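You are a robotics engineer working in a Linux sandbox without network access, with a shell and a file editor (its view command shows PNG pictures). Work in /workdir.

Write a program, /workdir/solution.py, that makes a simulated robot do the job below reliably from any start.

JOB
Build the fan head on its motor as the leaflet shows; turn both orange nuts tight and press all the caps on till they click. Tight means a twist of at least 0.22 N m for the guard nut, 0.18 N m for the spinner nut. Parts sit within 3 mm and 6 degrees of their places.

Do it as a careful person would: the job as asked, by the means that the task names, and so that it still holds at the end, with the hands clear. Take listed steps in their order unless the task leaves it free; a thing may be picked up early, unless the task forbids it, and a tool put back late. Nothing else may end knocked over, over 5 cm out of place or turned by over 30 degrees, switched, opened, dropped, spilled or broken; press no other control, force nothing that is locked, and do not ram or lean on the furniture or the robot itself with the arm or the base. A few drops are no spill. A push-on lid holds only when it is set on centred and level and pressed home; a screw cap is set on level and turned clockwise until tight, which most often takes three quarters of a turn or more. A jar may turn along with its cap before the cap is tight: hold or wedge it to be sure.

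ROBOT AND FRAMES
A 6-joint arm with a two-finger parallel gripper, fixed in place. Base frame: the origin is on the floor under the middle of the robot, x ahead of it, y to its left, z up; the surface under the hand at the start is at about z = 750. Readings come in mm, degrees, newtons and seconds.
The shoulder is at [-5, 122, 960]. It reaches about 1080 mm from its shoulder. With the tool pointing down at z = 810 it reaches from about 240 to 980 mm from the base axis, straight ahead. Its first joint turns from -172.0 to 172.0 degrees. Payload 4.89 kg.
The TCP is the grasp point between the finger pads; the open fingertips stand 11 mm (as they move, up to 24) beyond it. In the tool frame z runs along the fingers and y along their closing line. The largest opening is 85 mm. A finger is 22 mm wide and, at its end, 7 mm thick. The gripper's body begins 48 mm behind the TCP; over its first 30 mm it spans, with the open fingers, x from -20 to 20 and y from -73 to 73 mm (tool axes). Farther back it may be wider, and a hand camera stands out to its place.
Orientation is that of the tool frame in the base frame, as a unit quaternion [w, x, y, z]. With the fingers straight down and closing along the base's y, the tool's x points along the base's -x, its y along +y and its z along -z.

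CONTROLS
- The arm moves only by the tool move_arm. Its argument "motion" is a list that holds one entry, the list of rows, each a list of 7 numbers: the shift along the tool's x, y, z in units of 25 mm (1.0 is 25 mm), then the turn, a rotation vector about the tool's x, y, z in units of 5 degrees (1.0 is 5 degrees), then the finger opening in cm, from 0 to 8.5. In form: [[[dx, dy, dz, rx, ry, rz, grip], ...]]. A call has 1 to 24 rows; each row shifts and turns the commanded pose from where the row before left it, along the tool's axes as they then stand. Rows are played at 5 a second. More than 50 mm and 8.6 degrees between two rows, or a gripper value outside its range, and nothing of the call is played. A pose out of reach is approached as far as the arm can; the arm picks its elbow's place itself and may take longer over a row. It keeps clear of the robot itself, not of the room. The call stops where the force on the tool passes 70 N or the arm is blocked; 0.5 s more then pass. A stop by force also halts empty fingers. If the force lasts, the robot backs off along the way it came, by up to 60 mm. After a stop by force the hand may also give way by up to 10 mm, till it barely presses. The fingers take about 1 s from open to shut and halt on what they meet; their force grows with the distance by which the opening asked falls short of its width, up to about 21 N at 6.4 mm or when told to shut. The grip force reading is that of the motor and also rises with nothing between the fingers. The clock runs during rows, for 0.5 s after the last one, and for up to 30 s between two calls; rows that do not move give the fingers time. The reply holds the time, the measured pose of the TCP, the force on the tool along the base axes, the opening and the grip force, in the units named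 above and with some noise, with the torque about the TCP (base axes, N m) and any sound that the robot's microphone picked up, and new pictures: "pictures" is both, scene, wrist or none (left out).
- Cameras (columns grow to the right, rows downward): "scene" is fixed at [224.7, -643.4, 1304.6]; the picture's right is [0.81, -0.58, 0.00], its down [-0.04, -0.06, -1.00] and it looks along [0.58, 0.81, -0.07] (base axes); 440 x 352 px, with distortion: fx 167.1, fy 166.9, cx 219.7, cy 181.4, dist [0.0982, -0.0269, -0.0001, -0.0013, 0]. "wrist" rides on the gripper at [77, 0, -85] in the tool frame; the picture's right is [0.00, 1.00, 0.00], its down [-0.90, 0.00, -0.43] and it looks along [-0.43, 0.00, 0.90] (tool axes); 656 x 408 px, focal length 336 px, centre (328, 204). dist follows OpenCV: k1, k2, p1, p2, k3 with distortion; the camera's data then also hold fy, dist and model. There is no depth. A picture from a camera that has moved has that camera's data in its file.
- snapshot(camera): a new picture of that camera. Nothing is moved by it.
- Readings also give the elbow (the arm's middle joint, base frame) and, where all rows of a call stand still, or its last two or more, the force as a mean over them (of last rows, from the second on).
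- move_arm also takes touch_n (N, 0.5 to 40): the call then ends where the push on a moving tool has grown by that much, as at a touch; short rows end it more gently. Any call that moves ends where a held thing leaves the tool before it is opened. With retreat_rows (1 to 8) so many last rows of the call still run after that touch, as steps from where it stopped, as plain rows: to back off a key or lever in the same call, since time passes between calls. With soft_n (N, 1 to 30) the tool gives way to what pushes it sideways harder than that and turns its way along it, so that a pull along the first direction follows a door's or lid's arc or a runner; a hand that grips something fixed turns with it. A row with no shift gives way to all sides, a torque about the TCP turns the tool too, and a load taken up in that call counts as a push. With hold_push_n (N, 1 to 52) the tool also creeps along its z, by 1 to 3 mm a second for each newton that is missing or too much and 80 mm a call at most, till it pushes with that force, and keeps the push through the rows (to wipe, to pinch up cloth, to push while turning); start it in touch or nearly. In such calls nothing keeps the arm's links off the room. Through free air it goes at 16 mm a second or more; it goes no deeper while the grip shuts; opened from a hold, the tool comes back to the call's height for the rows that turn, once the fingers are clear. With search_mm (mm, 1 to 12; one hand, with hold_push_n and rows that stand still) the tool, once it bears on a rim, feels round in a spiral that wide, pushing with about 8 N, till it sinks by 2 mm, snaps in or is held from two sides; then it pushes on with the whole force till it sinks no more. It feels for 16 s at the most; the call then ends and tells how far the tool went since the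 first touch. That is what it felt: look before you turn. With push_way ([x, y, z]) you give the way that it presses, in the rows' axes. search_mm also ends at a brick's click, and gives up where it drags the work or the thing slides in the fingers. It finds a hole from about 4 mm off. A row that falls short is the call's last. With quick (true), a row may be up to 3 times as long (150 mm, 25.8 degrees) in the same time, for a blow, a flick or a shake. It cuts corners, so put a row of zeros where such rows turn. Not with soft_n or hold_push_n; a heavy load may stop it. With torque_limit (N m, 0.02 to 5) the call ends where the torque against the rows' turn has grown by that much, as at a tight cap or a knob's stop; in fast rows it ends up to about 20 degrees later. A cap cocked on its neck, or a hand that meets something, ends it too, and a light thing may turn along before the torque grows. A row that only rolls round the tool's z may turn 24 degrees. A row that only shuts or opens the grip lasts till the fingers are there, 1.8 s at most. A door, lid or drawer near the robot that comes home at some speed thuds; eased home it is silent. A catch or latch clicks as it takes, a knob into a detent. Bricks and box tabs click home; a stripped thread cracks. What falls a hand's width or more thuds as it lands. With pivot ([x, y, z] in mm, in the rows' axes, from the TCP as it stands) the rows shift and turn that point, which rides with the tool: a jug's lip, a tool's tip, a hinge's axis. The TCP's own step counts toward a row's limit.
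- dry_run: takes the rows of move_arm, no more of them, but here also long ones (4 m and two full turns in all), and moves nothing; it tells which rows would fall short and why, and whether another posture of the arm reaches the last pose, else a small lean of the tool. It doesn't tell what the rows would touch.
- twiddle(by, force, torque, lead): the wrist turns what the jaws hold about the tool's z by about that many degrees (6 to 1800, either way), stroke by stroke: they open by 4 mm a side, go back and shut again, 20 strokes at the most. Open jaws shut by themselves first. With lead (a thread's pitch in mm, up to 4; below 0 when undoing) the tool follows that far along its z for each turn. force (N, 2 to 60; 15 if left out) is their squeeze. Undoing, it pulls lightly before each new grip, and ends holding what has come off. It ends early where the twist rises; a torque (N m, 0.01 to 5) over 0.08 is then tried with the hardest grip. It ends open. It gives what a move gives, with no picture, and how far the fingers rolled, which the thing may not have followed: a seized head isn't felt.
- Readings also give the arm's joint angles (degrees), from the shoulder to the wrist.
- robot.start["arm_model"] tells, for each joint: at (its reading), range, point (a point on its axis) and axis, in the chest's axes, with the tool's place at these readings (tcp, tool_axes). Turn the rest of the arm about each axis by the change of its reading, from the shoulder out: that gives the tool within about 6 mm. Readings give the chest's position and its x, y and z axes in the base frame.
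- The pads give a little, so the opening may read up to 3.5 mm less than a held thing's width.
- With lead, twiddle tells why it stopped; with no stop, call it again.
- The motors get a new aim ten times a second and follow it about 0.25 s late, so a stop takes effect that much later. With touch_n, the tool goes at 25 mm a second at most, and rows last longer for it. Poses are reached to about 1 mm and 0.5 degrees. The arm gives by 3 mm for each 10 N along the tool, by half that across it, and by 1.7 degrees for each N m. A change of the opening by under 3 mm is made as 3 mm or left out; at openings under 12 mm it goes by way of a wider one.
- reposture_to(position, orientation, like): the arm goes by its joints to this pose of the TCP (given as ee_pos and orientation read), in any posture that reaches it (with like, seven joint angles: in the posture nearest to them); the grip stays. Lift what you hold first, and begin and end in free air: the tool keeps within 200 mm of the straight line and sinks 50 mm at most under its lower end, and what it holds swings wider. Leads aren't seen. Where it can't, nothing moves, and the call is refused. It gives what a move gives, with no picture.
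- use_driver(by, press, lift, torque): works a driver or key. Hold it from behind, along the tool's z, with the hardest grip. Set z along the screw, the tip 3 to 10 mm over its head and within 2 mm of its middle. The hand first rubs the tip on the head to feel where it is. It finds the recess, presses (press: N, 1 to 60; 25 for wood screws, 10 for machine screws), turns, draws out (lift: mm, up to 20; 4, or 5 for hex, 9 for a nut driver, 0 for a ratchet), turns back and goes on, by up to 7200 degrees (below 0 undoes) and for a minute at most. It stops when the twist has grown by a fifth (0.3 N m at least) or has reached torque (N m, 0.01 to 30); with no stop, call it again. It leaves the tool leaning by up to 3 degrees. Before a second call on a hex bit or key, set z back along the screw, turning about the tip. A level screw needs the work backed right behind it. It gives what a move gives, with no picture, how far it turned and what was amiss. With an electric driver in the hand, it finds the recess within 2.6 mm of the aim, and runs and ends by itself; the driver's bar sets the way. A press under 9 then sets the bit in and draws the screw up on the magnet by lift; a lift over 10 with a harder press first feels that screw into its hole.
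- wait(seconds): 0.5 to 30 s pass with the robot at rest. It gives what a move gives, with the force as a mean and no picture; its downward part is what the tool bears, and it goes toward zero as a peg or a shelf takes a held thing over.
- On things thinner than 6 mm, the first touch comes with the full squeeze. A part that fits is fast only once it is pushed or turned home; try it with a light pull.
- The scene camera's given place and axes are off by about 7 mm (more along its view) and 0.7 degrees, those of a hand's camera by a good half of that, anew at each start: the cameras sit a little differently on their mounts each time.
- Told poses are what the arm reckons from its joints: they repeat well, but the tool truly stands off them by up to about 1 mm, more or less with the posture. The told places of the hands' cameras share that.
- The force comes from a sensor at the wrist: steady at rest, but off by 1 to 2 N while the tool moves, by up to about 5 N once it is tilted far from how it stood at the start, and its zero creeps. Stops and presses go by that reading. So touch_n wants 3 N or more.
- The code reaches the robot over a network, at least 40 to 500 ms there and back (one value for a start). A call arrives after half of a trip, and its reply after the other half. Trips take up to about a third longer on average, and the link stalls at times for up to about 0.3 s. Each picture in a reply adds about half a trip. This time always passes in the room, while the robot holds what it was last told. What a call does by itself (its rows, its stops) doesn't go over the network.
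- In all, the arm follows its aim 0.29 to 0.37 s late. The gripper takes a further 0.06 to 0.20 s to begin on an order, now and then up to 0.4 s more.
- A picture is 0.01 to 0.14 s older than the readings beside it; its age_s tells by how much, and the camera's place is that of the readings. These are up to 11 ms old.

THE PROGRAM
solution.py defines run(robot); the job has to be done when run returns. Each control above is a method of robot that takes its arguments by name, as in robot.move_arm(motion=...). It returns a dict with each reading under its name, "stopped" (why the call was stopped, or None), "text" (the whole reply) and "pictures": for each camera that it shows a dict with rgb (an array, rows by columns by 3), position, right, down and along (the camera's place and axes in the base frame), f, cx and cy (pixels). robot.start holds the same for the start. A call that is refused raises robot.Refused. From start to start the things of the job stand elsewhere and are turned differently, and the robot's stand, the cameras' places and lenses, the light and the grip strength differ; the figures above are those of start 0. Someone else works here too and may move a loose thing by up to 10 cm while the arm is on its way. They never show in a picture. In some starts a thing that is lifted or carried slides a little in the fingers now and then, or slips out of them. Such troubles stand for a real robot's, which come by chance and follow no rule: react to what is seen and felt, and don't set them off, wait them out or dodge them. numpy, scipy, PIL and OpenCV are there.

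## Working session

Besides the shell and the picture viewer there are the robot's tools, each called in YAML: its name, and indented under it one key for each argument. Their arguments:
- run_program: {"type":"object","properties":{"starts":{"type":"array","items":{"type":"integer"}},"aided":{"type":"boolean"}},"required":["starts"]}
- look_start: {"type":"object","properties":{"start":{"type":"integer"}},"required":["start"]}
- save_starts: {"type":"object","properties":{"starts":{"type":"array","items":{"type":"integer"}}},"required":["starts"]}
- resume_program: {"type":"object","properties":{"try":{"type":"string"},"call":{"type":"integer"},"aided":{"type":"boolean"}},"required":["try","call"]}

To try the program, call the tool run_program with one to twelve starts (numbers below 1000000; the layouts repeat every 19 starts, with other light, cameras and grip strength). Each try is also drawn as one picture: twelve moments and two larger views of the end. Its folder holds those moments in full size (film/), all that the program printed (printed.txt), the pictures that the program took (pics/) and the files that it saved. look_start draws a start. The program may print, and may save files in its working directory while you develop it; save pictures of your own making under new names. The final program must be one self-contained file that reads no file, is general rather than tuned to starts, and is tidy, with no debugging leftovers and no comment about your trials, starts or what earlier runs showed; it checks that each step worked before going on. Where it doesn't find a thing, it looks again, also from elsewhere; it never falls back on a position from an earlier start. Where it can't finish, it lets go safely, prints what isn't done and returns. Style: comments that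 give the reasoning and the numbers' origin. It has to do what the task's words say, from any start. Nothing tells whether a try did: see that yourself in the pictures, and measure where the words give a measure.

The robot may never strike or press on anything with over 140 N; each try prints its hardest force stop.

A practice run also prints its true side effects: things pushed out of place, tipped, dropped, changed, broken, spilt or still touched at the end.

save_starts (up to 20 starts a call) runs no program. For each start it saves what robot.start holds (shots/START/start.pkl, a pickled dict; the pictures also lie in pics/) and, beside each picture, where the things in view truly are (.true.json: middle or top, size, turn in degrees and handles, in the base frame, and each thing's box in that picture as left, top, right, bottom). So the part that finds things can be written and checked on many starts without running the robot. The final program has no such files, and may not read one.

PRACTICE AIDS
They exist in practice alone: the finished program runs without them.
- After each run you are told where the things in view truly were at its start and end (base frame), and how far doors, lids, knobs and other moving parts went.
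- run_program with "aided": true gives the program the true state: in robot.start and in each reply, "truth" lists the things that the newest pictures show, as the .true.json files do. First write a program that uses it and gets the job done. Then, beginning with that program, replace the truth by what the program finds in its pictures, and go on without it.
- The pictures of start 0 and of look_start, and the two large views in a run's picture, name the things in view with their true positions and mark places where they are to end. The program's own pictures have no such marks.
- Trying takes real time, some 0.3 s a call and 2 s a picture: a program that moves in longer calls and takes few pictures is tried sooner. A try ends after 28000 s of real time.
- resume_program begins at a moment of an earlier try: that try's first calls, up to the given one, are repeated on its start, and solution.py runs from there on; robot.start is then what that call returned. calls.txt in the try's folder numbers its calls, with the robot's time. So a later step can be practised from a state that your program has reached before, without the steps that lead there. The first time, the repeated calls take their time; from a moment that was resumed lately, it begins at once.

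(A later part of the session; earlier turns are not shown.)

View /workdir/tmp/ov0.png

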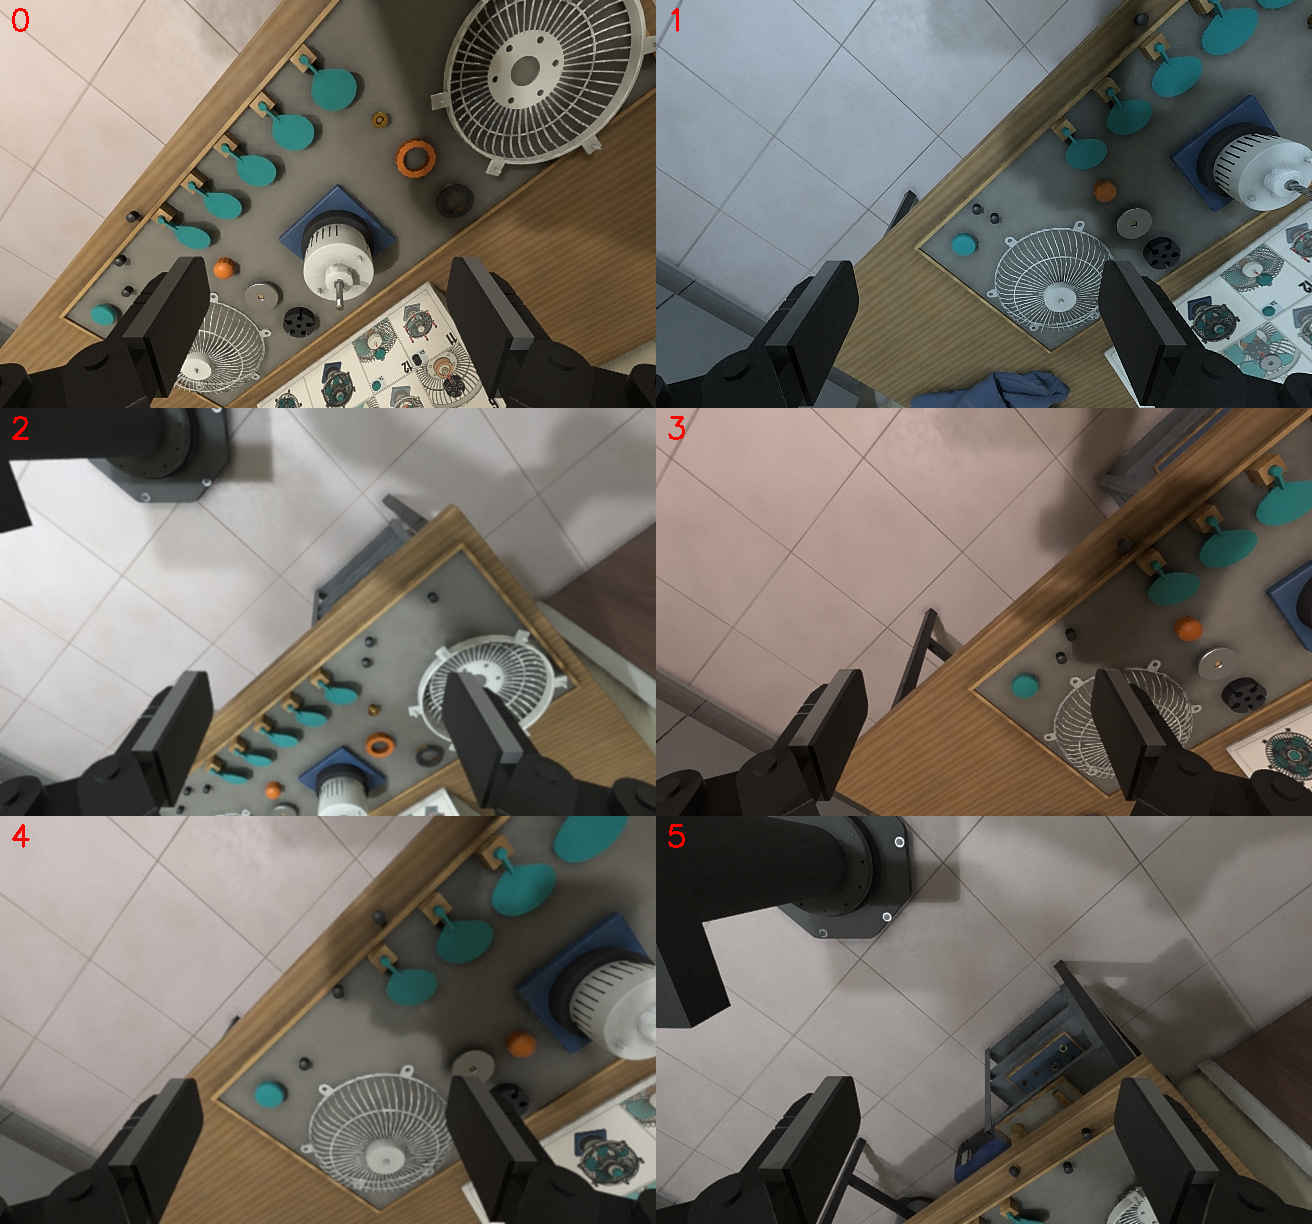

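```bash
cd /workdir; mkdir -p dev; cat > dev/lib0.py <<'E'
import numpy as np, cv2, pickle
from scipy.spatial.transform import Rotation as Rot

def quatR(q):
    return Rot.from_quat([q[1],q[2],q[3],q[0]]).as_matrix()
def Rz(a): return Rot.from_euler('z',a,degrees=True).as_matrix()
def Ry(a): return Rot.from_euler('y',a,degrees=True).as_matrix()
def Rx(a): return Rot.from_euler('x',a,degrees=True).as_matrix()
DOWN=np.diag([-1.,1,-1])
def down(yaw,tilt=0): return Rz(yaw)@DOWN@Ry(tilt)
CAM=np.array([77,0,-85.])
class Arm:
    def __init__(s,robot):
        s.r=robot; s.take(robot.start); s.grip=8.5; s.n=0
    def take(s,d):
        s.d=d; s.p=np.array(d['ee_pos'],float); s.R=quatR(d['orientation']); return d
    def rows(s,p0,R0,p,R,step=45,turn=8):
        rv=Rot.from_matrix(R0.T@R).as_rotvec(degrees=True)
        n=int(max(1,np.ceil(np.linalg.norm(p-p0)/step),np.ceil(np.linalg.norm(rv)/turn)))
        out=[];Rc=R0
        for i in range(n):
            out.append([*(Rc.T@(p-p0)/n/25),*(rv/n/5),s.grip]); Rc=Rc@Rot.from_rotvec(rv/n,degrees=True).as_matrix()
        return out
    def go(s,p,R=None,step=45,**k):
        p=np.array(p,float); R=s.R if R is None else R
        rows=s.rows(s.p,s.R,p,R,step)
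        for i in range(0,len(rows),24):
            s.take(s.r.move_arm(motion=[[[float(x) for x in r] for r in rows[i:i+24]]],**k))
        print('go',p.round(1),'->',s.p,'rot err',np.round(Rot.from_matrix(R.T@s.R).as_rotvec(degrees=True),2),s.d['stopped'],s.d['joint angles'])
        return s.d
    def snap(s,name=None):
        d=s.r.snapshot(camera='wrist')
        s.n+=1
        pickle.dump({k:v for k,v in d.items()},open(f'{name or "shot"}_{s.n:02d}.pkl','wb'))
        return d
    def view(s,target,dist,yaw,tilt=25.4,name=None):
        R=down(yaw,tilt)
        al=R@np.array([-0.4285,0,0.9035])
        # aim a bit above the picture centre, clear of the fingers
        c=np.array(target,float)-al*dist
        s.go(c-R@CAM,R); return s.snap(name)
E
cat dev/lib0.py > solution.py; cat >> solution.py <<'E'
def run(robot):
    a=Arm(robot)
    M=np.array([668,428,750.]); u=np.array([.7071,-.7071,0]); v=np.array([.7071,.7071,0])
    d=a.view(M,560,45)
    print(d['text']); print(d.keys())
    a.view(M+u*200,400,45)
    a.view(M-u*200,400,45)
    a.view(M+v*220+u*100,400,45,10)
    for uu in (-30,100,230):
        for vv in (180,300):
            a.view(M+v*vv+u*uu,260 if vv<200 else 230,45,-5 if vv>200 else 15)
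    a.go(M+[0,0,400],down(45))
    print(a.d['text'])
E
```

```text
(no output)
```

run_program:
  starts: [0]
  aided: true

```text
start 0: the program ran to its end; ended at 16 s after 21 calls; force stops 0; side effects: none; picture: runs/003_start0/film.png
truly, at the start (base frame, mm): rear guard middle [444.0, 610.0, 784.0], turned -15.0 degrees; guard washer middle [608.0, 552.0, 768.0], turned -45.0 degrees; drive collar middle [499.0, 442.0, 769.0], turned -45.0 degrees; vane hub middle [827.0, 332.0, 766.0], turned -45.0 degrees; fan vane middle [454.0, 376.0, 775.0], turned 45.0 degrees; fan vane middle [504.0, 327.0, 775.0], turned 45.0 degrees; fan vane middle [553.0, 277.0, 775.0], turned 45.0 degrees; fan vane middle [603.0, 228.0, 775.0], turned 45.0 degrees; fan vane middle [652.0, 178.0, 775.0], turned 45.0 degrees; clamp disc middle [771.0, 276.0, 769.0], turned -45.0 degrees; front guard middle [885.0, 168.0, 786.0], turned -15.0 degrees; guard nut middle [548.0, 491.0, 765.0], turned -45.0 degrees; spinner nut middle [719.0, 224.0, 769.0], turned -45.0 degrees; rim cap middle [637.0, 101.0, 757.0], turned 23.0 degrees; rim cap middle [707.0, 69.0, 765.0], turned -77.0 degrees; rim cap middle [765.0, 65.0, 765.0], turned -45.0 degrees
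truly, at the end (base frame, mm): rear guard middle [444.0, 610.0, 784.0], turned -15.0 degrees; guard washer middle [608.0, 552.0, 768.0], turned -45.0 degrees; drive collar middle [499.0, 442.0, 769.0], turned -45.0 degrees; vane hub middle [827.0, 332.0, 766.0], turned -45.0 degrees; fan vane middle [454.0, 376.0, 775.0], turned 45.0 degrees; fan vane middle [504.0, 327.0, 775.0], turned 45.0 degrees; fan vane middle [553.0, 277.0, 775.0], turned 45.0 degrees; fan vane middle [603.0, 228.0, 775.0], turned 45.0 degrees; fan vane middle [652.0, 178.0, 775.0], turned 45.0 degrees; clamp disc middle [771.0, 276.0, 769.0], turned -45.0 degrees; front guard middle [885.0, 168.0, 786.0], turned -15.0 degrees; guard nut middle [548.0, 491.0, 765.0], turned -45.0 degrees; spinner nut middle [719.0, 224.0, 769.0], turned -45.0 degrees; hub cap middle [810.0, 18.0, 769.0], turned -45.0 degrees; motor housing middle [668.0, 392.0, 833.0], turned -45.0 degrees; fan head tray middle [636.0, 361.0, 764.0], turned -45.0 degrees
go [ 691.6  451.6 1200.2] -> [ 624.5  427.5 1164.8] rot err [-3.48 -8.33 14.8 ] None [27.2, 53.0, 0.0, 4.7, 41.1, 92.8, -2.0]
taken
dict_keys(['stopped', 'text', 'taken', 'truth', 'pictures'])
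go [ 833.   310.1 1040.2] -> [ 640.1  415.9 1153.3] rot err [-2.92 -7.76 13.43] None [26.1, 54.9, 0.0, 2.9, 40.7, 93.6, -4.4]
go [ 550.1  593.  1040.2] -> [ 601.2  488.5 1104.9] rot err [-1.77 -4.98  8.07] None [32.5, 58.1, 0.0, 4.3, 42.3, 92.9, -3.6]
go [ 862.5  481.1 1038.6] -> [ 610.6  486.6 1101. ] rot err [-0.72  9.7   7.7 ] None [32.0, 59.9, 0.0, 1.2, 41.6, 93.0, -4.6]
go [778.  580.4 903.7] -> [ 621.   492.  1085.2] rot err [-1.03  4.18  7.22] None [31.9, 61.2, 0.0, 1.2, 43.5, 93.0, -5.2]
go [836.2 638.6 870.5] -> [ 646.   509.3 1058.2] rot err [ 0.51 20.65  6.3 ] None [32.0, 63.5, 0.0, 1.2, 49.3, 92.9, -6.3]
go [869.9 488.5 903.7] -> [ 653.2  507.3 1051.8] rot err [-0.73  0.11  6.28] None [31.5, 61.7, 0.0, 5.9, 52.7, 92.8, -6.7]
go [928.1 546.7 870.5] -> [ 669.2  508.8 1038.8] rot err [ 0.31 18.95  5.66] None [31.0, 65.0, 0.0, 1.2, 52.5, 92.7, -8.0]
go [961.8 396.6 903.7] -> [ 677.4  504.4 1034.7] rot err [-0.75 -1.44  5.59] None [30.4, 65.4, 0.0, 1.2, 53.3, 92.8, -8.5]
go [1020.   454.7  870.5] -> [ 694.5  500.5 1024.6] rot err [ 0.46 17.03  5.12] None [29.6, 64.2, 0.0, 5.5, 57.9, 92.9, -9.8]
go [ 668.  428. 1150.] -> [ 667.8  428.2 1149.7] rot err [-0.09  0.21  0.33] None [24.8, 36.2, 0.0, 40.7, 76.6, 90.0, -20.0]
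clock: 15.7
ee_pos: [667.8, 428.2, 1149.7]
orientation: [-0.002, -0.38, 0.925, 0.0]
force: [0.0, 0.0, 0.0]
ft_torque: [0.0, 0.01, -0.04]
opening: 85.3
grasp_force: 0.1
joint angles: [24.8, 36.2, 0.0, 40.7, 76.6, 90.0, -20.0]
elbow: [285.0, 111.0, 1303.0]
joints allow a turn about the tool's z of: [190.0, -150.0]
chest position: [0.0, -0.1, 960.1]
chest axes: [[1.0, 0.0, 0.0], [0.0, 1.0, 0.0], [0.0, 0.0, 1.0]]
```

```bash
cd /workdir; ls runs/003_start0 runs/003_start0/pics; cat runs/003_start0/calls.txt | cut -c1-200 | head -30; python3 -c "
import pickle
d=pickle.load(open('runs/003_start0/shot_01.pkl','rb'))
for t in d['truth']: print(t)
print(d['taken'])
"
```

```text
runs/003_start0:
calls.txt
film
film.png
pics
printed.txt
shot_01.pkl
shot_02.pkl
shot_03.pkl
shot_04.pkl
shot_05.pkl
shot_06.pkl
shot_07.pkl
shot_08.pkl
shot_09.pkl
shot_10.pkl
solution.py

runs/003_start0/pics:
000_scene.json
000_scene.png
000_wrist.json
000_wrist.png
002_wrist.json
002_wrist.png
004_wrist.json
004_wrist.png
007_wrist.json
007_wrist.png
009_wrist.json
009_wrist.png
011_wrist.json
011_wrist.png
013_wrist.json
013_wrist.png
015_wrist.json
015_wrist.png
018_wrist.json
018_wrist.png
020_wrist.json
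020_wrist.png
022_wrist.json
022_wrist.png
1 1.9 s move_arm
2 2.0 s snapshot
3 3.2 s move_arm
4 3.3 s snapshot
5 5.0 s move_arm
6 5.1 s snapshot
7 6.1 s move_arm
8 6.3 s snapshot
9 7.3 s move_arm
10 7.4 s snapshot
11 8.6 s move_arm
12 8.7 s snapshot
13 10.0 s move_arm
14 10.1 s snapshot
15 11.1 s move_arm
16 11.3 s snapshot
17 12.3 s move_arm
18 12.4 s snapshot
19 13.6 s move_arm
20 13.7 s snapshot
21 15.7 s move_arm
{'name': 'rear guard', 'centre': [444.0, 610.0, 784.0], 'size': [238.0, 214.0, 52.0], 'yaw': -15.0, 'tilt': 0, 'foot_top_z': [758.0, 810.0]}
{'name': 'guard washer', 'centre': [608.0, 552.0, 768.0], 'size': [50.0, 50.0, 3.0], 'yaw': -45.0, 'tilt': 0, 'foot_top_z': [767.0, 770.0]}
{'name': 'drive collar', 'centre': [499.0, 442.0, 769.0], 'size': [19.0, 19.0, 6.0], 'yaw': -45.0, 'tilt': 0, 'foot_top_z': [766.0, 772.0]}
{'name': 'vane hub', 'centre': [827.0, 332.0, 766.0], 'size': [52.0, 52.0, 16.0], 'yaw': -45.0, 'tilt': 0, 'foot_top_z': [758.0, 774.0]}
{'name': 'fan vane', 'centre': [454.0, 376.0, 775.0], 'size': [76.0, 52.0, 22.0], 'yaw': 45.0, 'tilt': 9, 'foot_top_z': [758.0, 793.0]}
{'name': 'fan vane', 'centre': [504.0, 327.0, 775.0], 'size': [76.0, 52.0, 22.0], 'yaw': 45.0, 'tilt': 9, 'foot_top_z': [758.0, 793.0]}
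{'name': 'fan vane', 'centre': [553.0, 277.0, 775.0], 'size': [76.0, 52.0, 22.0], 'yaw': 45.0, 'tilt': 9, 'foot_top_z': [758.0, 793.0]}
{'name': 'fan vane', 'centre': [603.0, 228.0, 775.0], 'size': [76.0, 52.0, 22.0], 'yaw': 45.0, 'tilt': 9, 'foot_top_z': [758.0, 793.0]}
{'name': 'fan vane', 'centre': [652.0, 178.0, 775.0], 'size': [76.0, 52.0, 22.0], 'yaw': 45.0, 'tilt': 9, 'foot_top_z': [758.0, 793.0]}
{'name': 'clamp disc', 'centre': [771.0, 276.0, 769.0], 'size': [52.0, 52.0, 5.0], 'yaw': -45.0, 'tilt': 0, 'foot_top_z': [767.0, 772.0]}
{'name': 'front guard', 'centre': [885.0, 168.0, 786.0], 'size': [236.0, 207.0, 57.0], 'yaw': -15.0, 'tilt': 0, 'foot_top_z': [758.0, 815.0]}
{'name': 'guard nut', 'centre': [548.0, 491.0, 765.0], 'size': [50.0, 50.0, 14.0], 'yaw': -45.0, 'tilt': 0, 'foot_top_z': [758.0, 772.0]}
{'name': 'spinner nut', 'centre': [719.0, 224.0, 769.0], 'size': [30.0, 30.0, 22.0], 'yaw': -45.0, 'tilt': 0, 'foot_top_z': [758.0, 780.0]}
{'name': 'rim cap', 'centre': [637.0, 101.0, 757.0], 'size': [14.0, 14.0, 14.0], 'yaw': 23.0, 'tilt': 0, 'foot_top_z': [750.0, 764.0]}
{'name': 'rim cap', 'centre': [363.0, 431.0, 765.0], 'size': [14.0, 14.0, 14.0], 'yaw': -96.0, 'tilt': 0, 'foot_top_z': [758.0, 772.0]}
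{'name': 'rim cap', 'centre': [707.0, 69.0, 765.0], 'size': [14.0, 14.0, 14.0], 'yaw': -77.0, 'tilt': 0, 'foot_top_z': [758.0, 772.0]}
```

View /workdir/runs/003_start0/film.png

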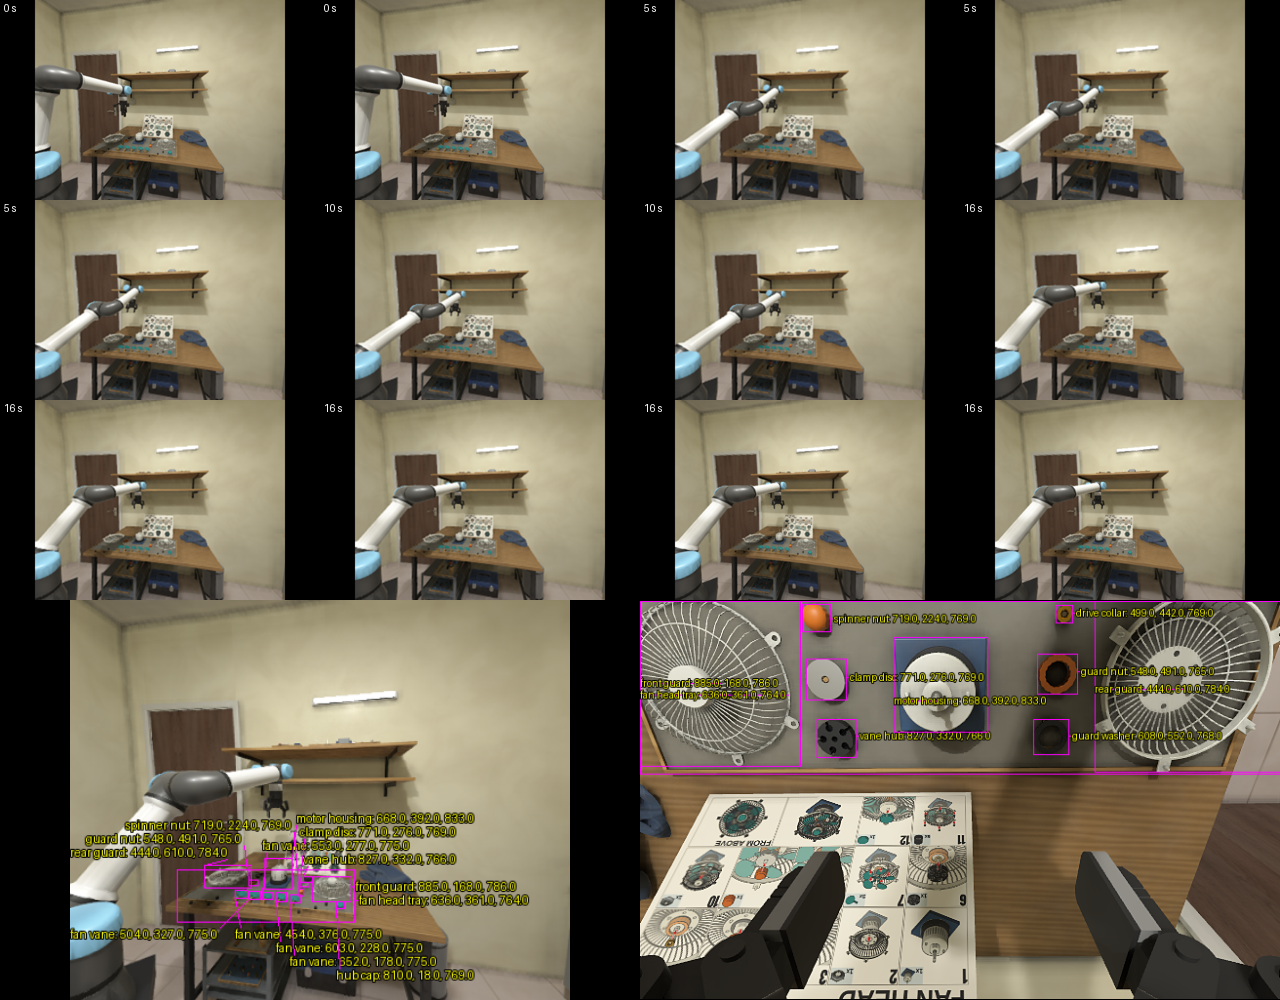

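```bash
cd /workdir; cat > tmp/kin.py <<'E'
import pickle, numpy as np
from scipy.spatial.transform import Rotation as Rot
for s in (0,1,5):
    d=pickle.load(open(f'shots/{s}/start.pkl','rb'))
    m=d['arm_model']
    P=np.array(m['point']);A=np.array(m['axis']);q0=np.array(m['at'])
    def fk(q):
        R=np.eye(3);t=np.zeros(3);pts=[];ax=[]
        for i in range(7):
            pts.append(R@P[i]+t);ax.append(R@A[i])
            Ri=Rot.from_rotvec(A[i]*(q[i]-q0[i]),degrees=True).as_matrix()
            t=R@(P[i]-Ri@P[i])+t;R=R@Ri
        return np.array(pts),np.array(ax),R@m['tcp']+t,R@np.array(m['tool_axes']).T
    for x in fk([0,0,0,90,90,90,0]): print(x.round(2))
E
python3 tmp/kin.py | head -20
cat dev/lib0.py > solution.py; cat >> solution.py <<'E'
def run(robot):
    a=Arm(robot)
    M=np.array([668,392,750.]); u=np.array([.7071,-.7071,0]); v=np.array([.7071,.7071,0]); z=np.array([0,0,1.])
    a.go(M+z*350-v*100,down(45,-20))
    a.view(M+v*220+u*150+z*110,380,45,-30)
    for zz in (170,90,20):
      for uu in (30,150,270):
            a.view(M+v*(170+zz*.5)+u*uu+z*(zz+35),230,45,-25)
    a.go(M+z*350-v*100,down(45))
E
```

```text
[[ 60.     0.     0.  ]
 [ 59.97 138.05   0.  ]
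 [ 59.97 138.05   0.  ]
 [ 60.04   7.02 425.02]
 [451.99   7.   425.06]
 [452.03 134.04 425.06]
 [551.95 134.02 324.97]]
[[ 0.  0.  1.]
 [-0.  1.  0.]
 [ 0.  0.  0.]
 [-0.  1.  0.]
 [ 0. -1. -0.]
 [-1. -0.  0.]
 [ 0.  0. -1.]]
[551.98 134.05 182.97]
[[-1. -0.  0.]
 [-0.  1.  0.]
 [-0.  0. -1.]]
[[ 60.     0.     0.  ]
 [ 60.02 138.     0.  ]
```

run_program:
  starts: [0]
  aided: true

```text
start 0: the program ran to its end; ended at 24 s after 22 calls; force stops 0; side effects: none; picture: runs/004_start0/film.png
truly, at the start (base frame, mm): rear guard middle [444.0, 610.0, 784.0], turned -15.0 degrees; guard washer middle [608.0, 552.0, 768.0], turned -45.0 degrees; drive collar middle [499.0, 442.0, 769.0], turned -45.0 degrees; vane hub middle [827.0, 332.0, 766.0], turned -45.0 degrees; fan vane middle [454.0, 376.0, 775.0], turned 45.0 degrees; fan vane middle [504.0, 327.0, 775.0], turned 45.0 degrees; fan vane middle [553.0, 277.0, 775.0], turned 45.0 degrees; fan vane middle [603.0, 228.0, 775.0], turned 45.0 degrees; fan vane middle [652.0, 178.0, 775.0], turned 45.0 degrees; clamp disc middle [771.0, 276.0, 769.0], turned -45.0 degrees; front guard middle [885.0, 168.0, 786.0], turned -15.0 degrees; guard nut middle [548.0, 491.0, 765.0], turned -45.0 degrees; spinner nut middle [719.0, 224.0, 769.0], turned -45.0 degrees; rim cap middle [637.0, 101.0, 757.0], turned 23.0 degrees; rim cap middle [707.0, 69.0, 765.0], turned -77.0 degrees; rim cap middle [765.0, 65.0, 765.0], turned -45.0 degrees
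truly, at the end (base frame, mm): rear guard middle [444.0, 610.0, 784.0], turned -15.0 degrees; guard washer middle [608.0, 552.0, 768.0], turned -45.0 degrees; drive collar middle [499.0, 442.0, 769.0], turned -45.0 degrees; vane hub middle [827.0, 332.0, 766.0], turned -45.0 degrees; fan vane middle [454.0, 376.0, 775.0], turned 45.0 degrees; fan vane middle [504.0, 327.0, 775.0], turned 45.0 degrees; fan vane middle [553.0, 277.0, 775.0], turned 45.0 degrees; fan vane middle [603.0, 228.0, 775.0], turned 45.0 degrees; fan vane middle [652.0, 178.0, 775.0], turned 45.0 degrees; clamp disc middle [771.0, 276.0, 769.0], turned -45.0 degrees; front guard middle [885.0, 168.0, 786.0], turned -15.0 degrees; guard nut middle [548.0, 491.0, 765.0], turned -45.0 degrees; spinner nut middle [719.0, 224.0, 769.0], turned -45.0 degrees; rim cap middle [363.0, 431.0, 765.0], turned -96.0 degrees; rim cap middle [707.0, 69.0, 765.0], turned -77.0 degrees; rim cap middle [765.0, 65.0, 765.0], turned -45.0 degrees
go [ 597.3  321.3 1100. ] -> [ 597.8  321.3 1100.4] rot err [ 0.01  0.08 -0.12] None [14.5, 7.0, 0.0, 95.3, 119.6, 80.0, -29.1]
go [ 785.7  297.6 1040.8] -> [ 785.   297.3 1040.2] rot err [0.15 0.05 0.17] None [6.9, 27.8, 0.0, 81.1, 133.4, 72.2, -34.0]
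go [ 819.   500.6 1057.2] -> [ 819.3  500.2 1058. ] rot err [-0.45 -0.2   0.01] None [22.3, 47.6, 0.0, 43.7, 114.6, 80.2, -20.8]
go [ 903.9  415.7 1057.2] -> [ 903.2  416.2 1057.6] rot err [ 0.22  0.23 -0.2 ] None [15.0, 55.7, 0.0, 28.3, 106.0, 78.1, -27.9]
go [ 988.7  330.9 1057.2] -> [ 955.4  361.5 1057.7] rot err [ 0.23 -0.28  0.02] None [10.5, 69.0, 0.0, 1.9, 92.3, 76.2, -31.8]
go [790.7 472.3 977.2] -> [790.1 473.5 977.1] rot err [0.1  0.03 0.04] None [21.4, 43.3, 0.0, 63.4, 129.9, 80.4, -21.5]
go [875.6 387.4 977.2] -> [876.  386.6 976.6] rot err [-0.08  0.21  0.13] None [13.4, 48.9, 0.0, 52.8, 123.1, 77.2, -29.1]
go [960.4 302.6 977.2] -> [960.1 302.5 977.1] rot err [-0.12 -0.22  0.31] None [6.5, 58.6, 0.0, 34.3, 113.0, 74.6, -35.5]
go [766.  447.6 907.2] -> [766.2 447.  906.2] rot err [ 0.42 -0.05 -0.4 ] None [20.2, 42.5, 0.0, 76.0, 141.7, 80.2, -23.1]
go [850.8 362.7 907.2] -> [850.6 362.4 907.2] rot err [-0.31  0.26 -0.23] None [12.0, 47.2, 0.0, 66.6, 134.8, 76.5, -30.8]
go [935.7 277.8 907.2] -> [934.6 277.8 906.6] rot err [-0.06  0.2   0.23] None [5.1, 54.9, 0.0, 51.5, 125.9, 74.3, -37.0]
go [ 597.3  321.3 1100. ] -> [ 597.4  321.  1098.8] rot err [ 0.33 -0.49  0.33] None [18.5, 16.2, 0.0, 78.0, 94.7, 90.1, -26.2]
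```

```bash
cd /workdir; cat > dev/mont.py <<'E'
import sys,glob,pickle,cv2,numpy as np
def load(f):
    if f.endswith('.pkl'): return pickle.load(open(f,'rb'))['pictures']['wrist']['rgb'][:,:,::-1].copy()
    return cv2.imread(f)
def mont(files,out,cols=2,scale=1,flip=False,crop=None):
    ims=[]
    for f in files:
        im=load(f)
        if crop: im=im[crop[1]:crop[3],crop[0]:crop[2]]
        if flip: im=im[::-1,::-1]
        im=cv2.resize(im,None,fx=scale,fy=scale,interpolation=cv2.INTER_CUBIC if scale>1 else cv2.INTER_AREA)
        cv2.putText(im,f.split('/')[-1].split('.')[0],(4,14),0,.5,(0,0,255),1); ims.append(im)
    while len(ims)%cols: ims.append(ims[0]*0)
    cv2.imwrite(out,np.vstack([np.hstack(ims[i:i+cols]) for i in range(0,len(ims),cols)]))
if __name__=='__main__':
    import argparse
    p=argparse.ArgumentParser();p.add_argument('f',nargs='+');p.add_argument('-o',default='tmp/m.png');p.add_argument('-c',type=int,default=2);p.add_argument('-s',type=float,default=1);p.add_argument('--flip',action='store_true');p.add_argument('--crop',type=int,nargs=4)
    a=p.parse_args();mont(a.f,a.o,a.c,a.s,a.flip,a.crop)
E
python3 dev/mont.py runs/004_start0/shot_0{1,2,3,4,5,6}.pkl --flip -o tmp/m1.png;python3 dev/mont.py runs/004_start0/shot_{07,08,09,10}.pkl --flip -o tmp/m2.png
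```

```text
(no output)
```

View /workdir/tmp/m1.png

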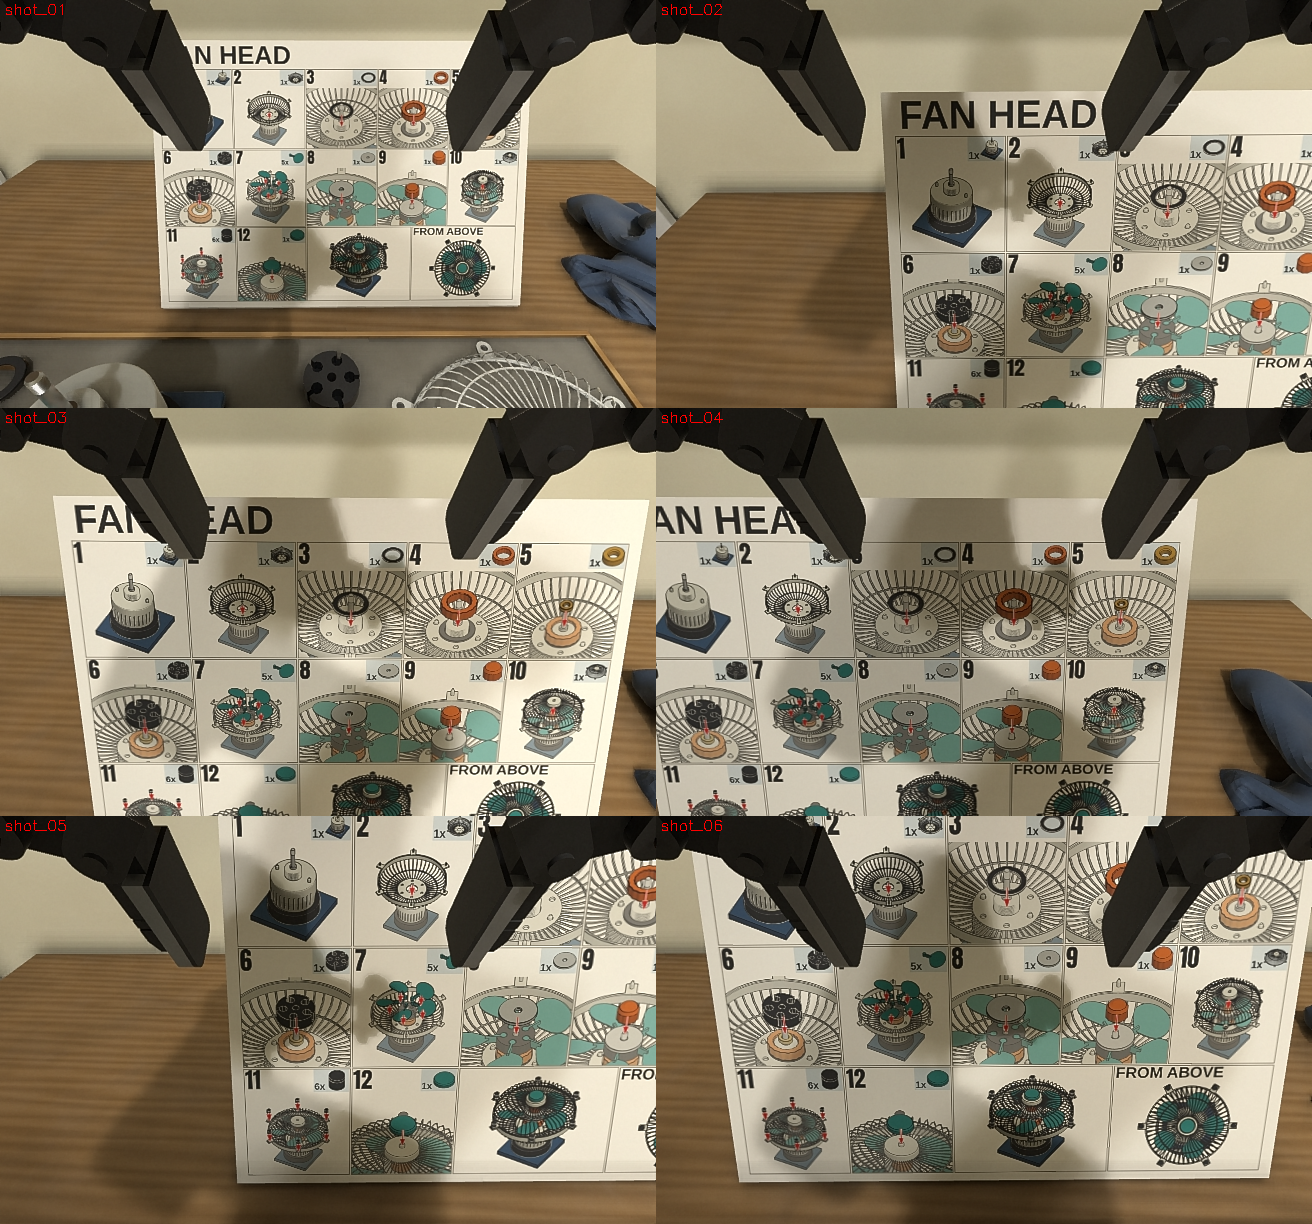

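View /workdir/tmp/m2.png

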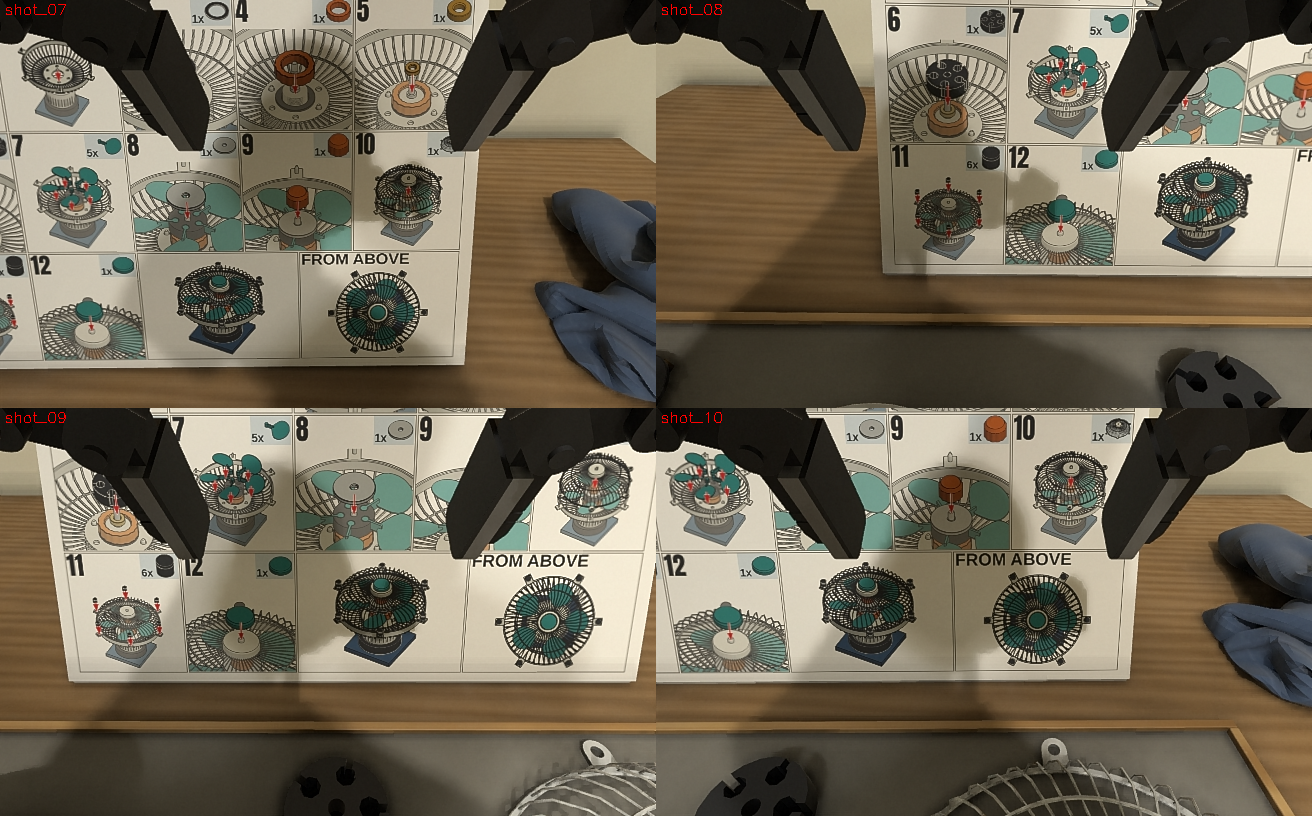

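```bash
cd /workdir; cat >> dev/lib0.py <<'E'
def ik(p,R):
    W=np.asarray(p,float)-242*R[:,2]-[60,0,960]
    r=np.hypot(W[0],W[1])
    if r<140: return None
    q1=np.arctan2(W[1],W[0])-np.arcsin(134/r)
    X=np.array([np.cos(q1),np.sin(q1),0]);Y=np.array([-np.sin(q1),np.cos(q1),0])
    d=np.cross(R[:,2],Y);d/=np.linalg.norm(d)
    V=W-100*d; L=np.hypot(V@X,V[2])
    e=np.cross(R[:,2],-d)
    q7=np.degrees(np.arctan2(R[:,0]@e,-R[:,0]@d))
    return L,np.degrees(q1),q7
def vpose(target,dist,yaw,tilt):
    R=down(yaw,tilt); c=np.array(target,float)-R@np.array([-0.4285,0,0.9035])*dist
    return c-R@CAM,R
def safe_view(a,target,dist,yaw,tilt,name,zs=950):
    p,R=vpose(target,dist,yaw,tilt)
    k=ik(p,R); k2=ik([p[0],p[1],max(p[2],zs)],R)
    if k is None or max(k[0],k2[0])>812 or abs(k[2])>170: print('skip',name,yaw,tilt,k); return
    if a.p[2]<zs-5: a.go([a.p[0],a.p[1],zs])
    y0=getattr(a,'yaw',0)
    if abs(yaw-y0)>150: a.go(a.p,down((yaw+y0)/2))
    a.yaw=yaw
    a.go([p[0],p[1],max(zs,p[2])],R); a.go(p,R); a.r.wait(seconds=.5); a.snap(name)
E
cat dev/lib0.py > solution.py; cat >> solution.py <<'E'
def run(robot):
    a=Arm(robot)
    print(ik(a.p,a.R))
    M=np.array([668,392,750.]); u=np.array([.7071,-.7071,0]); v=np.array([.7071,.7071,0]); z=np.array([0,0,1.])
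    for yaw,t,d in ((45,0,190),(45,-40,180),(135,0,190),(135,25,160),(-45,0,190),(-45,-35,180)):
        safe_view(a,[668,392,870],d,yaw,t,'motor',970)
    for yaw,t,d in ((-45,0,260),(-45,25,260),(45,0,260),(45,-35,250),(45,0,170),(135,25,140)):
        safe_view(a,[444,610,770],d,yaw,t,'rear')
    for n,P in (('washer',[608,552,768]),('nut',[548,491,768]),('collar',[499,442,768]),('vane',[445,367,775]),('cap',[363,431,765]),('spin',[719,224,769]),('disc',[771,276,769]),('hub',[827,332,769]),('hubcap',[810,18,769])):
        for yaw,t,d in ((45,0,140),(-100 if n in('washer','nut','collar','vane') else 170,25,125),(45,-25,160)):
            if n in('washer','nut','hub','disc') and t==-25: t,d=-20,175
            if n in('washer','nut','hub','disc') and t==25: yaw,d=(-110 if n in('washer','nut') else -135),135
            if n in ('spin','hubcap') and t==25: yaw=-135
            if n in ('vane','cap') and t==-25: t,d=-40,160
            safe_view(a,P,d,yaw,t,n)
    for yaw,t,d in ((45,0,260),(-135,25,260),(45,-35,250),(45,0,170)):
        safe_view(a,[885,168,790],d,yaw,t,'front')
    a.go([a.p[0],a.p[1],960])
    a.go(M+z*350-v*100,down(45))
E
```

```text
(no output)
```

run_program:
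  starts: [0]
  aided: true

```text
start 0: the program ran to its end; ended at 339 s after 231 calls; force stops 0; side effects: none; picture: runs/005_start0/film.png
truly, at the start (base frame, mm): rear guard middle [444.0, 610.0, 784.0], turned -15.0 degrees; guard washer middle [608.0, 552.0, 768.0], turned -45.0 degrees; drive collar middle [499.0, 442.0, 769.0], turned -45.0 degrees; vane hub middle [827.0, 332.0, 766.0], turned -45.0 degrees; fan vane middle [454.0, 376.0, 775.0], turned 45.0 degrees; fan vane middle [504.0, 327.0, 775.0], turned 45.0 degrees; fan vane middle [553.0, 277.0, 775.0], turned 45.0 degrees; fan vane middle [603.0, 228.0, 775.0], turned 45.0 degrees; fan vane middle [652.0, 178.0, 775.0], turned 45.0 degrees; clamp disc middle [771.0, 276.0, 769.0], turned -45.0 degrees; front guard middle [885.0, 168.0, 786.0], turned -15.0 degrees; guard nut middle [548.0, 491.0, 765.0], turned -45.0 degrees; spinner nut middle [719.0, 224.0, 769.0], turned -45.0 degrees; rim cap middle [637.0, 101.0, 757.0], turned 23.0 degrees; rim cap middle [707.0, 69.0, 765.0], turned -77.0 degrees; rim cap middle [765.0, 65.0, 765.0], turned -45.0 degrees
truly, at the end (base frame, mm): rear guard middle [444.0, 610.0, 784.0], turned -15.0 degrees; guard washer middle [608.0, 552.0, 768.0], turned -45.0 degrees; drive collar middle [499.0, 442.0, 769.0], turned -45.0 degrees; vane hub middle [827.0, 332.0, 766.0], turned -45.0 degrees; fan vane middle [453.0, 377.0, 773.0], turned 44.0 degrees; fan vane middle [504.0, 327.0, 775.0], turned 45.0 degrees; fan vane middle [553.0, 277.0, 775.0], turned 45.0 degrees; fan vane middle [603.0, 228.0, 775.0], turned 45.0 degrees; fan vane middle [652.0, 178.0, 775.0], turned 45.0 degrees; clamp disc middle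 [771.0, 276.0, 769.0], turned -45.0 degrees; front guard middle [885.0, 168.0, 786.0], turned -15.0 degrees; guard nut middle [548.0, 491.0, 765.0], turned -45.0 degrees; spinner nut middle [719.0, 224.0, 769.0], turned -45.0 degrees; rim cap middle [363.0, 431.0, 765.0], turned -96.0 degrees; rim cap middle [707.0, 69.0, 765.0], turned -77.0 degrees; rim cap middle [765.0, 65.0, 765.0], turned -45.0 degrees
 err [-0.21  0.19  0.13] None [-18.5, 42.2, 0.0, 96.1, 150.3, 67.8, 119.1]
go [786.9  -5.  950. ] -> [786.8  -5.1 949.3] rot err [-0.24 -0.1   0.1 ] None [-18.5, 28.3, 0.0, 90.2, 130.6, 67.8, 119.1]
go [786.8  -5.1 949.3] -> [786.9  -5.1 949. ] rot err [-0.02  0.26 -0.23] None [-11.1, 34.6, 0.0, 73.0, 107.4, 89.9, 33.7]
go [797.6   5.6 950. ] -> [797.9   6.1 950.4] rot err [-0.03  0.25 -0.14] None [-17.2, 29.6, 0.0, 87.7, 129.5, 68.2, -60.0]
go [797.6   5.6 826.5] -> [797.8   5.3 825.7] rot err [-0.14 -0.07 -0.06] None [-17.4, 39.3, 0.0, 93.3, 144.6, 67.8, -60.1]
go [797.8   5.3 950. ] -> [797.3   6.  950.8] rot err [0. 0. 0.] None [-17.3, 29.5, 0.0, 88.0, 129.7, 67.9, -60.0]
go [860.7 143.7 950. ] -> [861.7 143.  949.6] rot err [ 0.04 -0.11  0.08] None [0.6, 47.8, 0.0, 50.2, 98.0, 89.9, -44.3]
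go [860.7 143.7 939.9] -> [860.1 144.  940.2] rot err [ 0.04 -0.11 -0.03] None [0.7, 47.8, 0.0, 51.6, 99.4, 89.9, -44.3]
go [860.1 144.  950. ] -> [860.2 144.2 950.1] rot err [0. 0. 0.] None [0.7, 47.5, 0.0, 50.6, 98.2, 89.9, -44.3]
go [860.2 144.2 950.1] -> [860.1 144.  950.2] rot err [ 0.32 -0.13  0.03] None [0.8, 47.7, 0.0, 50.2, 97.7, 90.3, 45.8]
go [862.3 145.3 950. ] -> [862.5 145.1 949.5] rot err [0.14 0.21 0.21] None [-4.9, 38.5, 0.0, 74.5, 129.7, 70.9, 133.1]
go [862.3 145.3 940.4] -> [862.1 145.6 940.7] rot err [-0.18 -0.08 -0.08] None [-4.8, 38.9, 0.0, 75.1, 130.8, 71.3, 133.0]
go [862.1 145.6 950. ] -> [862.2 145.4 949.9] rot err [0. 0. 0.] None [-4.8, 38.4, 0.0, 74.5, 129.7, 71.3, 133.0]
go [862.2 145.4 949.9] -> [862.5 145.6 950.3] rot err [-0.02  0.26  0.03] None [0.8, 48.2, 0.0, 49.3, 97.2, 89.8, 45.8]
go [810.4  93.4 950. ] -> [810.8  93.7 950.1] rot err [ 0.3  -0.14 -0.1 ] None [-12.2, 30.5, 0.0, 92.6, 144.3, 61.3, -51.7]
go [810.4  93.4 888.1] -> [809.6  93.2 887.9] rot err [-0.3   0.11 -0.02] None [-12.3, 35.5, 0.0, 95.0, 150.9, 61.0, -52.2]
go [809.6  93.2 950. ] -> [810.1  93.3 950.5] rot err [ 0.11 -0.05 -0.15] None [-12.3, 30.5, 0.0, 92.3, 143.3, 61.1, -52.2]
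go [887.9 170.9 950. ] -> [887.9 170.7 948.5] rot err [-0.09  0.21 -0.03] None [2.5, 54.0, 0.0, 38.7, 92.5, 90.0, -42.5]
go [887.9 170.9 858.6] -> [888.3 170.9 859.6] rot err [-0.02 -0.26 -0.03] None [2.5, 56.3, 0.0, 47.7, 104.2, 89.9, -42.5]
go [888.3 170.9 960. ] -> [888.5 171.1 959.4] rot err [ 0.15 -0.06 -0.  ] None [2.5, 53.6, 0.0, 38.1, 92.0, 89.9, -42.5]
go [ 597.3  321.3 1100. ] -> [ 597.5  321.9 1100.9] rot err [-0.04  0.11 -0.03] None [18.5, 16.6, 0.0, 77.0, 93.4, 90.0, -26.4]
```

```bash
cd /workdir; grep skip runs/005_start0/printed.txt; ls runs/005_start0/*.pkl | xargs -n1 basename | tr '\n' ' '; python3 dev/mont.py runs/005_start0/motor*.pkl -o tmp/m1.png;python3 dev/mont.py runs/005_start0/rear*.pkl -o tmp/m2.png
```

```text
cap_25.pkl cap_26.pkl cap_27.pkl collar_19.pkl collar_20.pkl collar_21.pkl disc_31.pkl disc_32.pkl disc_33.pkl front_40.pkl front_41.pkl front_42.pkl front_43.pkl hub_34.pkl hub_35.pkl hub_36.pkl hubcap_37.pkl hubcap_38.pkl hubcap_39.pkl motor_01.pkl motor_02.pkl motor_03.pkl motor_04.pkl motor_05.pkl motor_06.pkl nut_16.pkl nut_17.pkl nut_18.pkl rear_07.pkl rear_08.pkl rear_09.pkl rear_10.pkl rear_11.pkl rear_12.pkl spin_28.pkl spin_29.pkl spin_30.pkl vane_22.pkl vane_23.pkl vane_24.pkl washer_13.pkl washer_14.pkl washer_15.pkl 
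```

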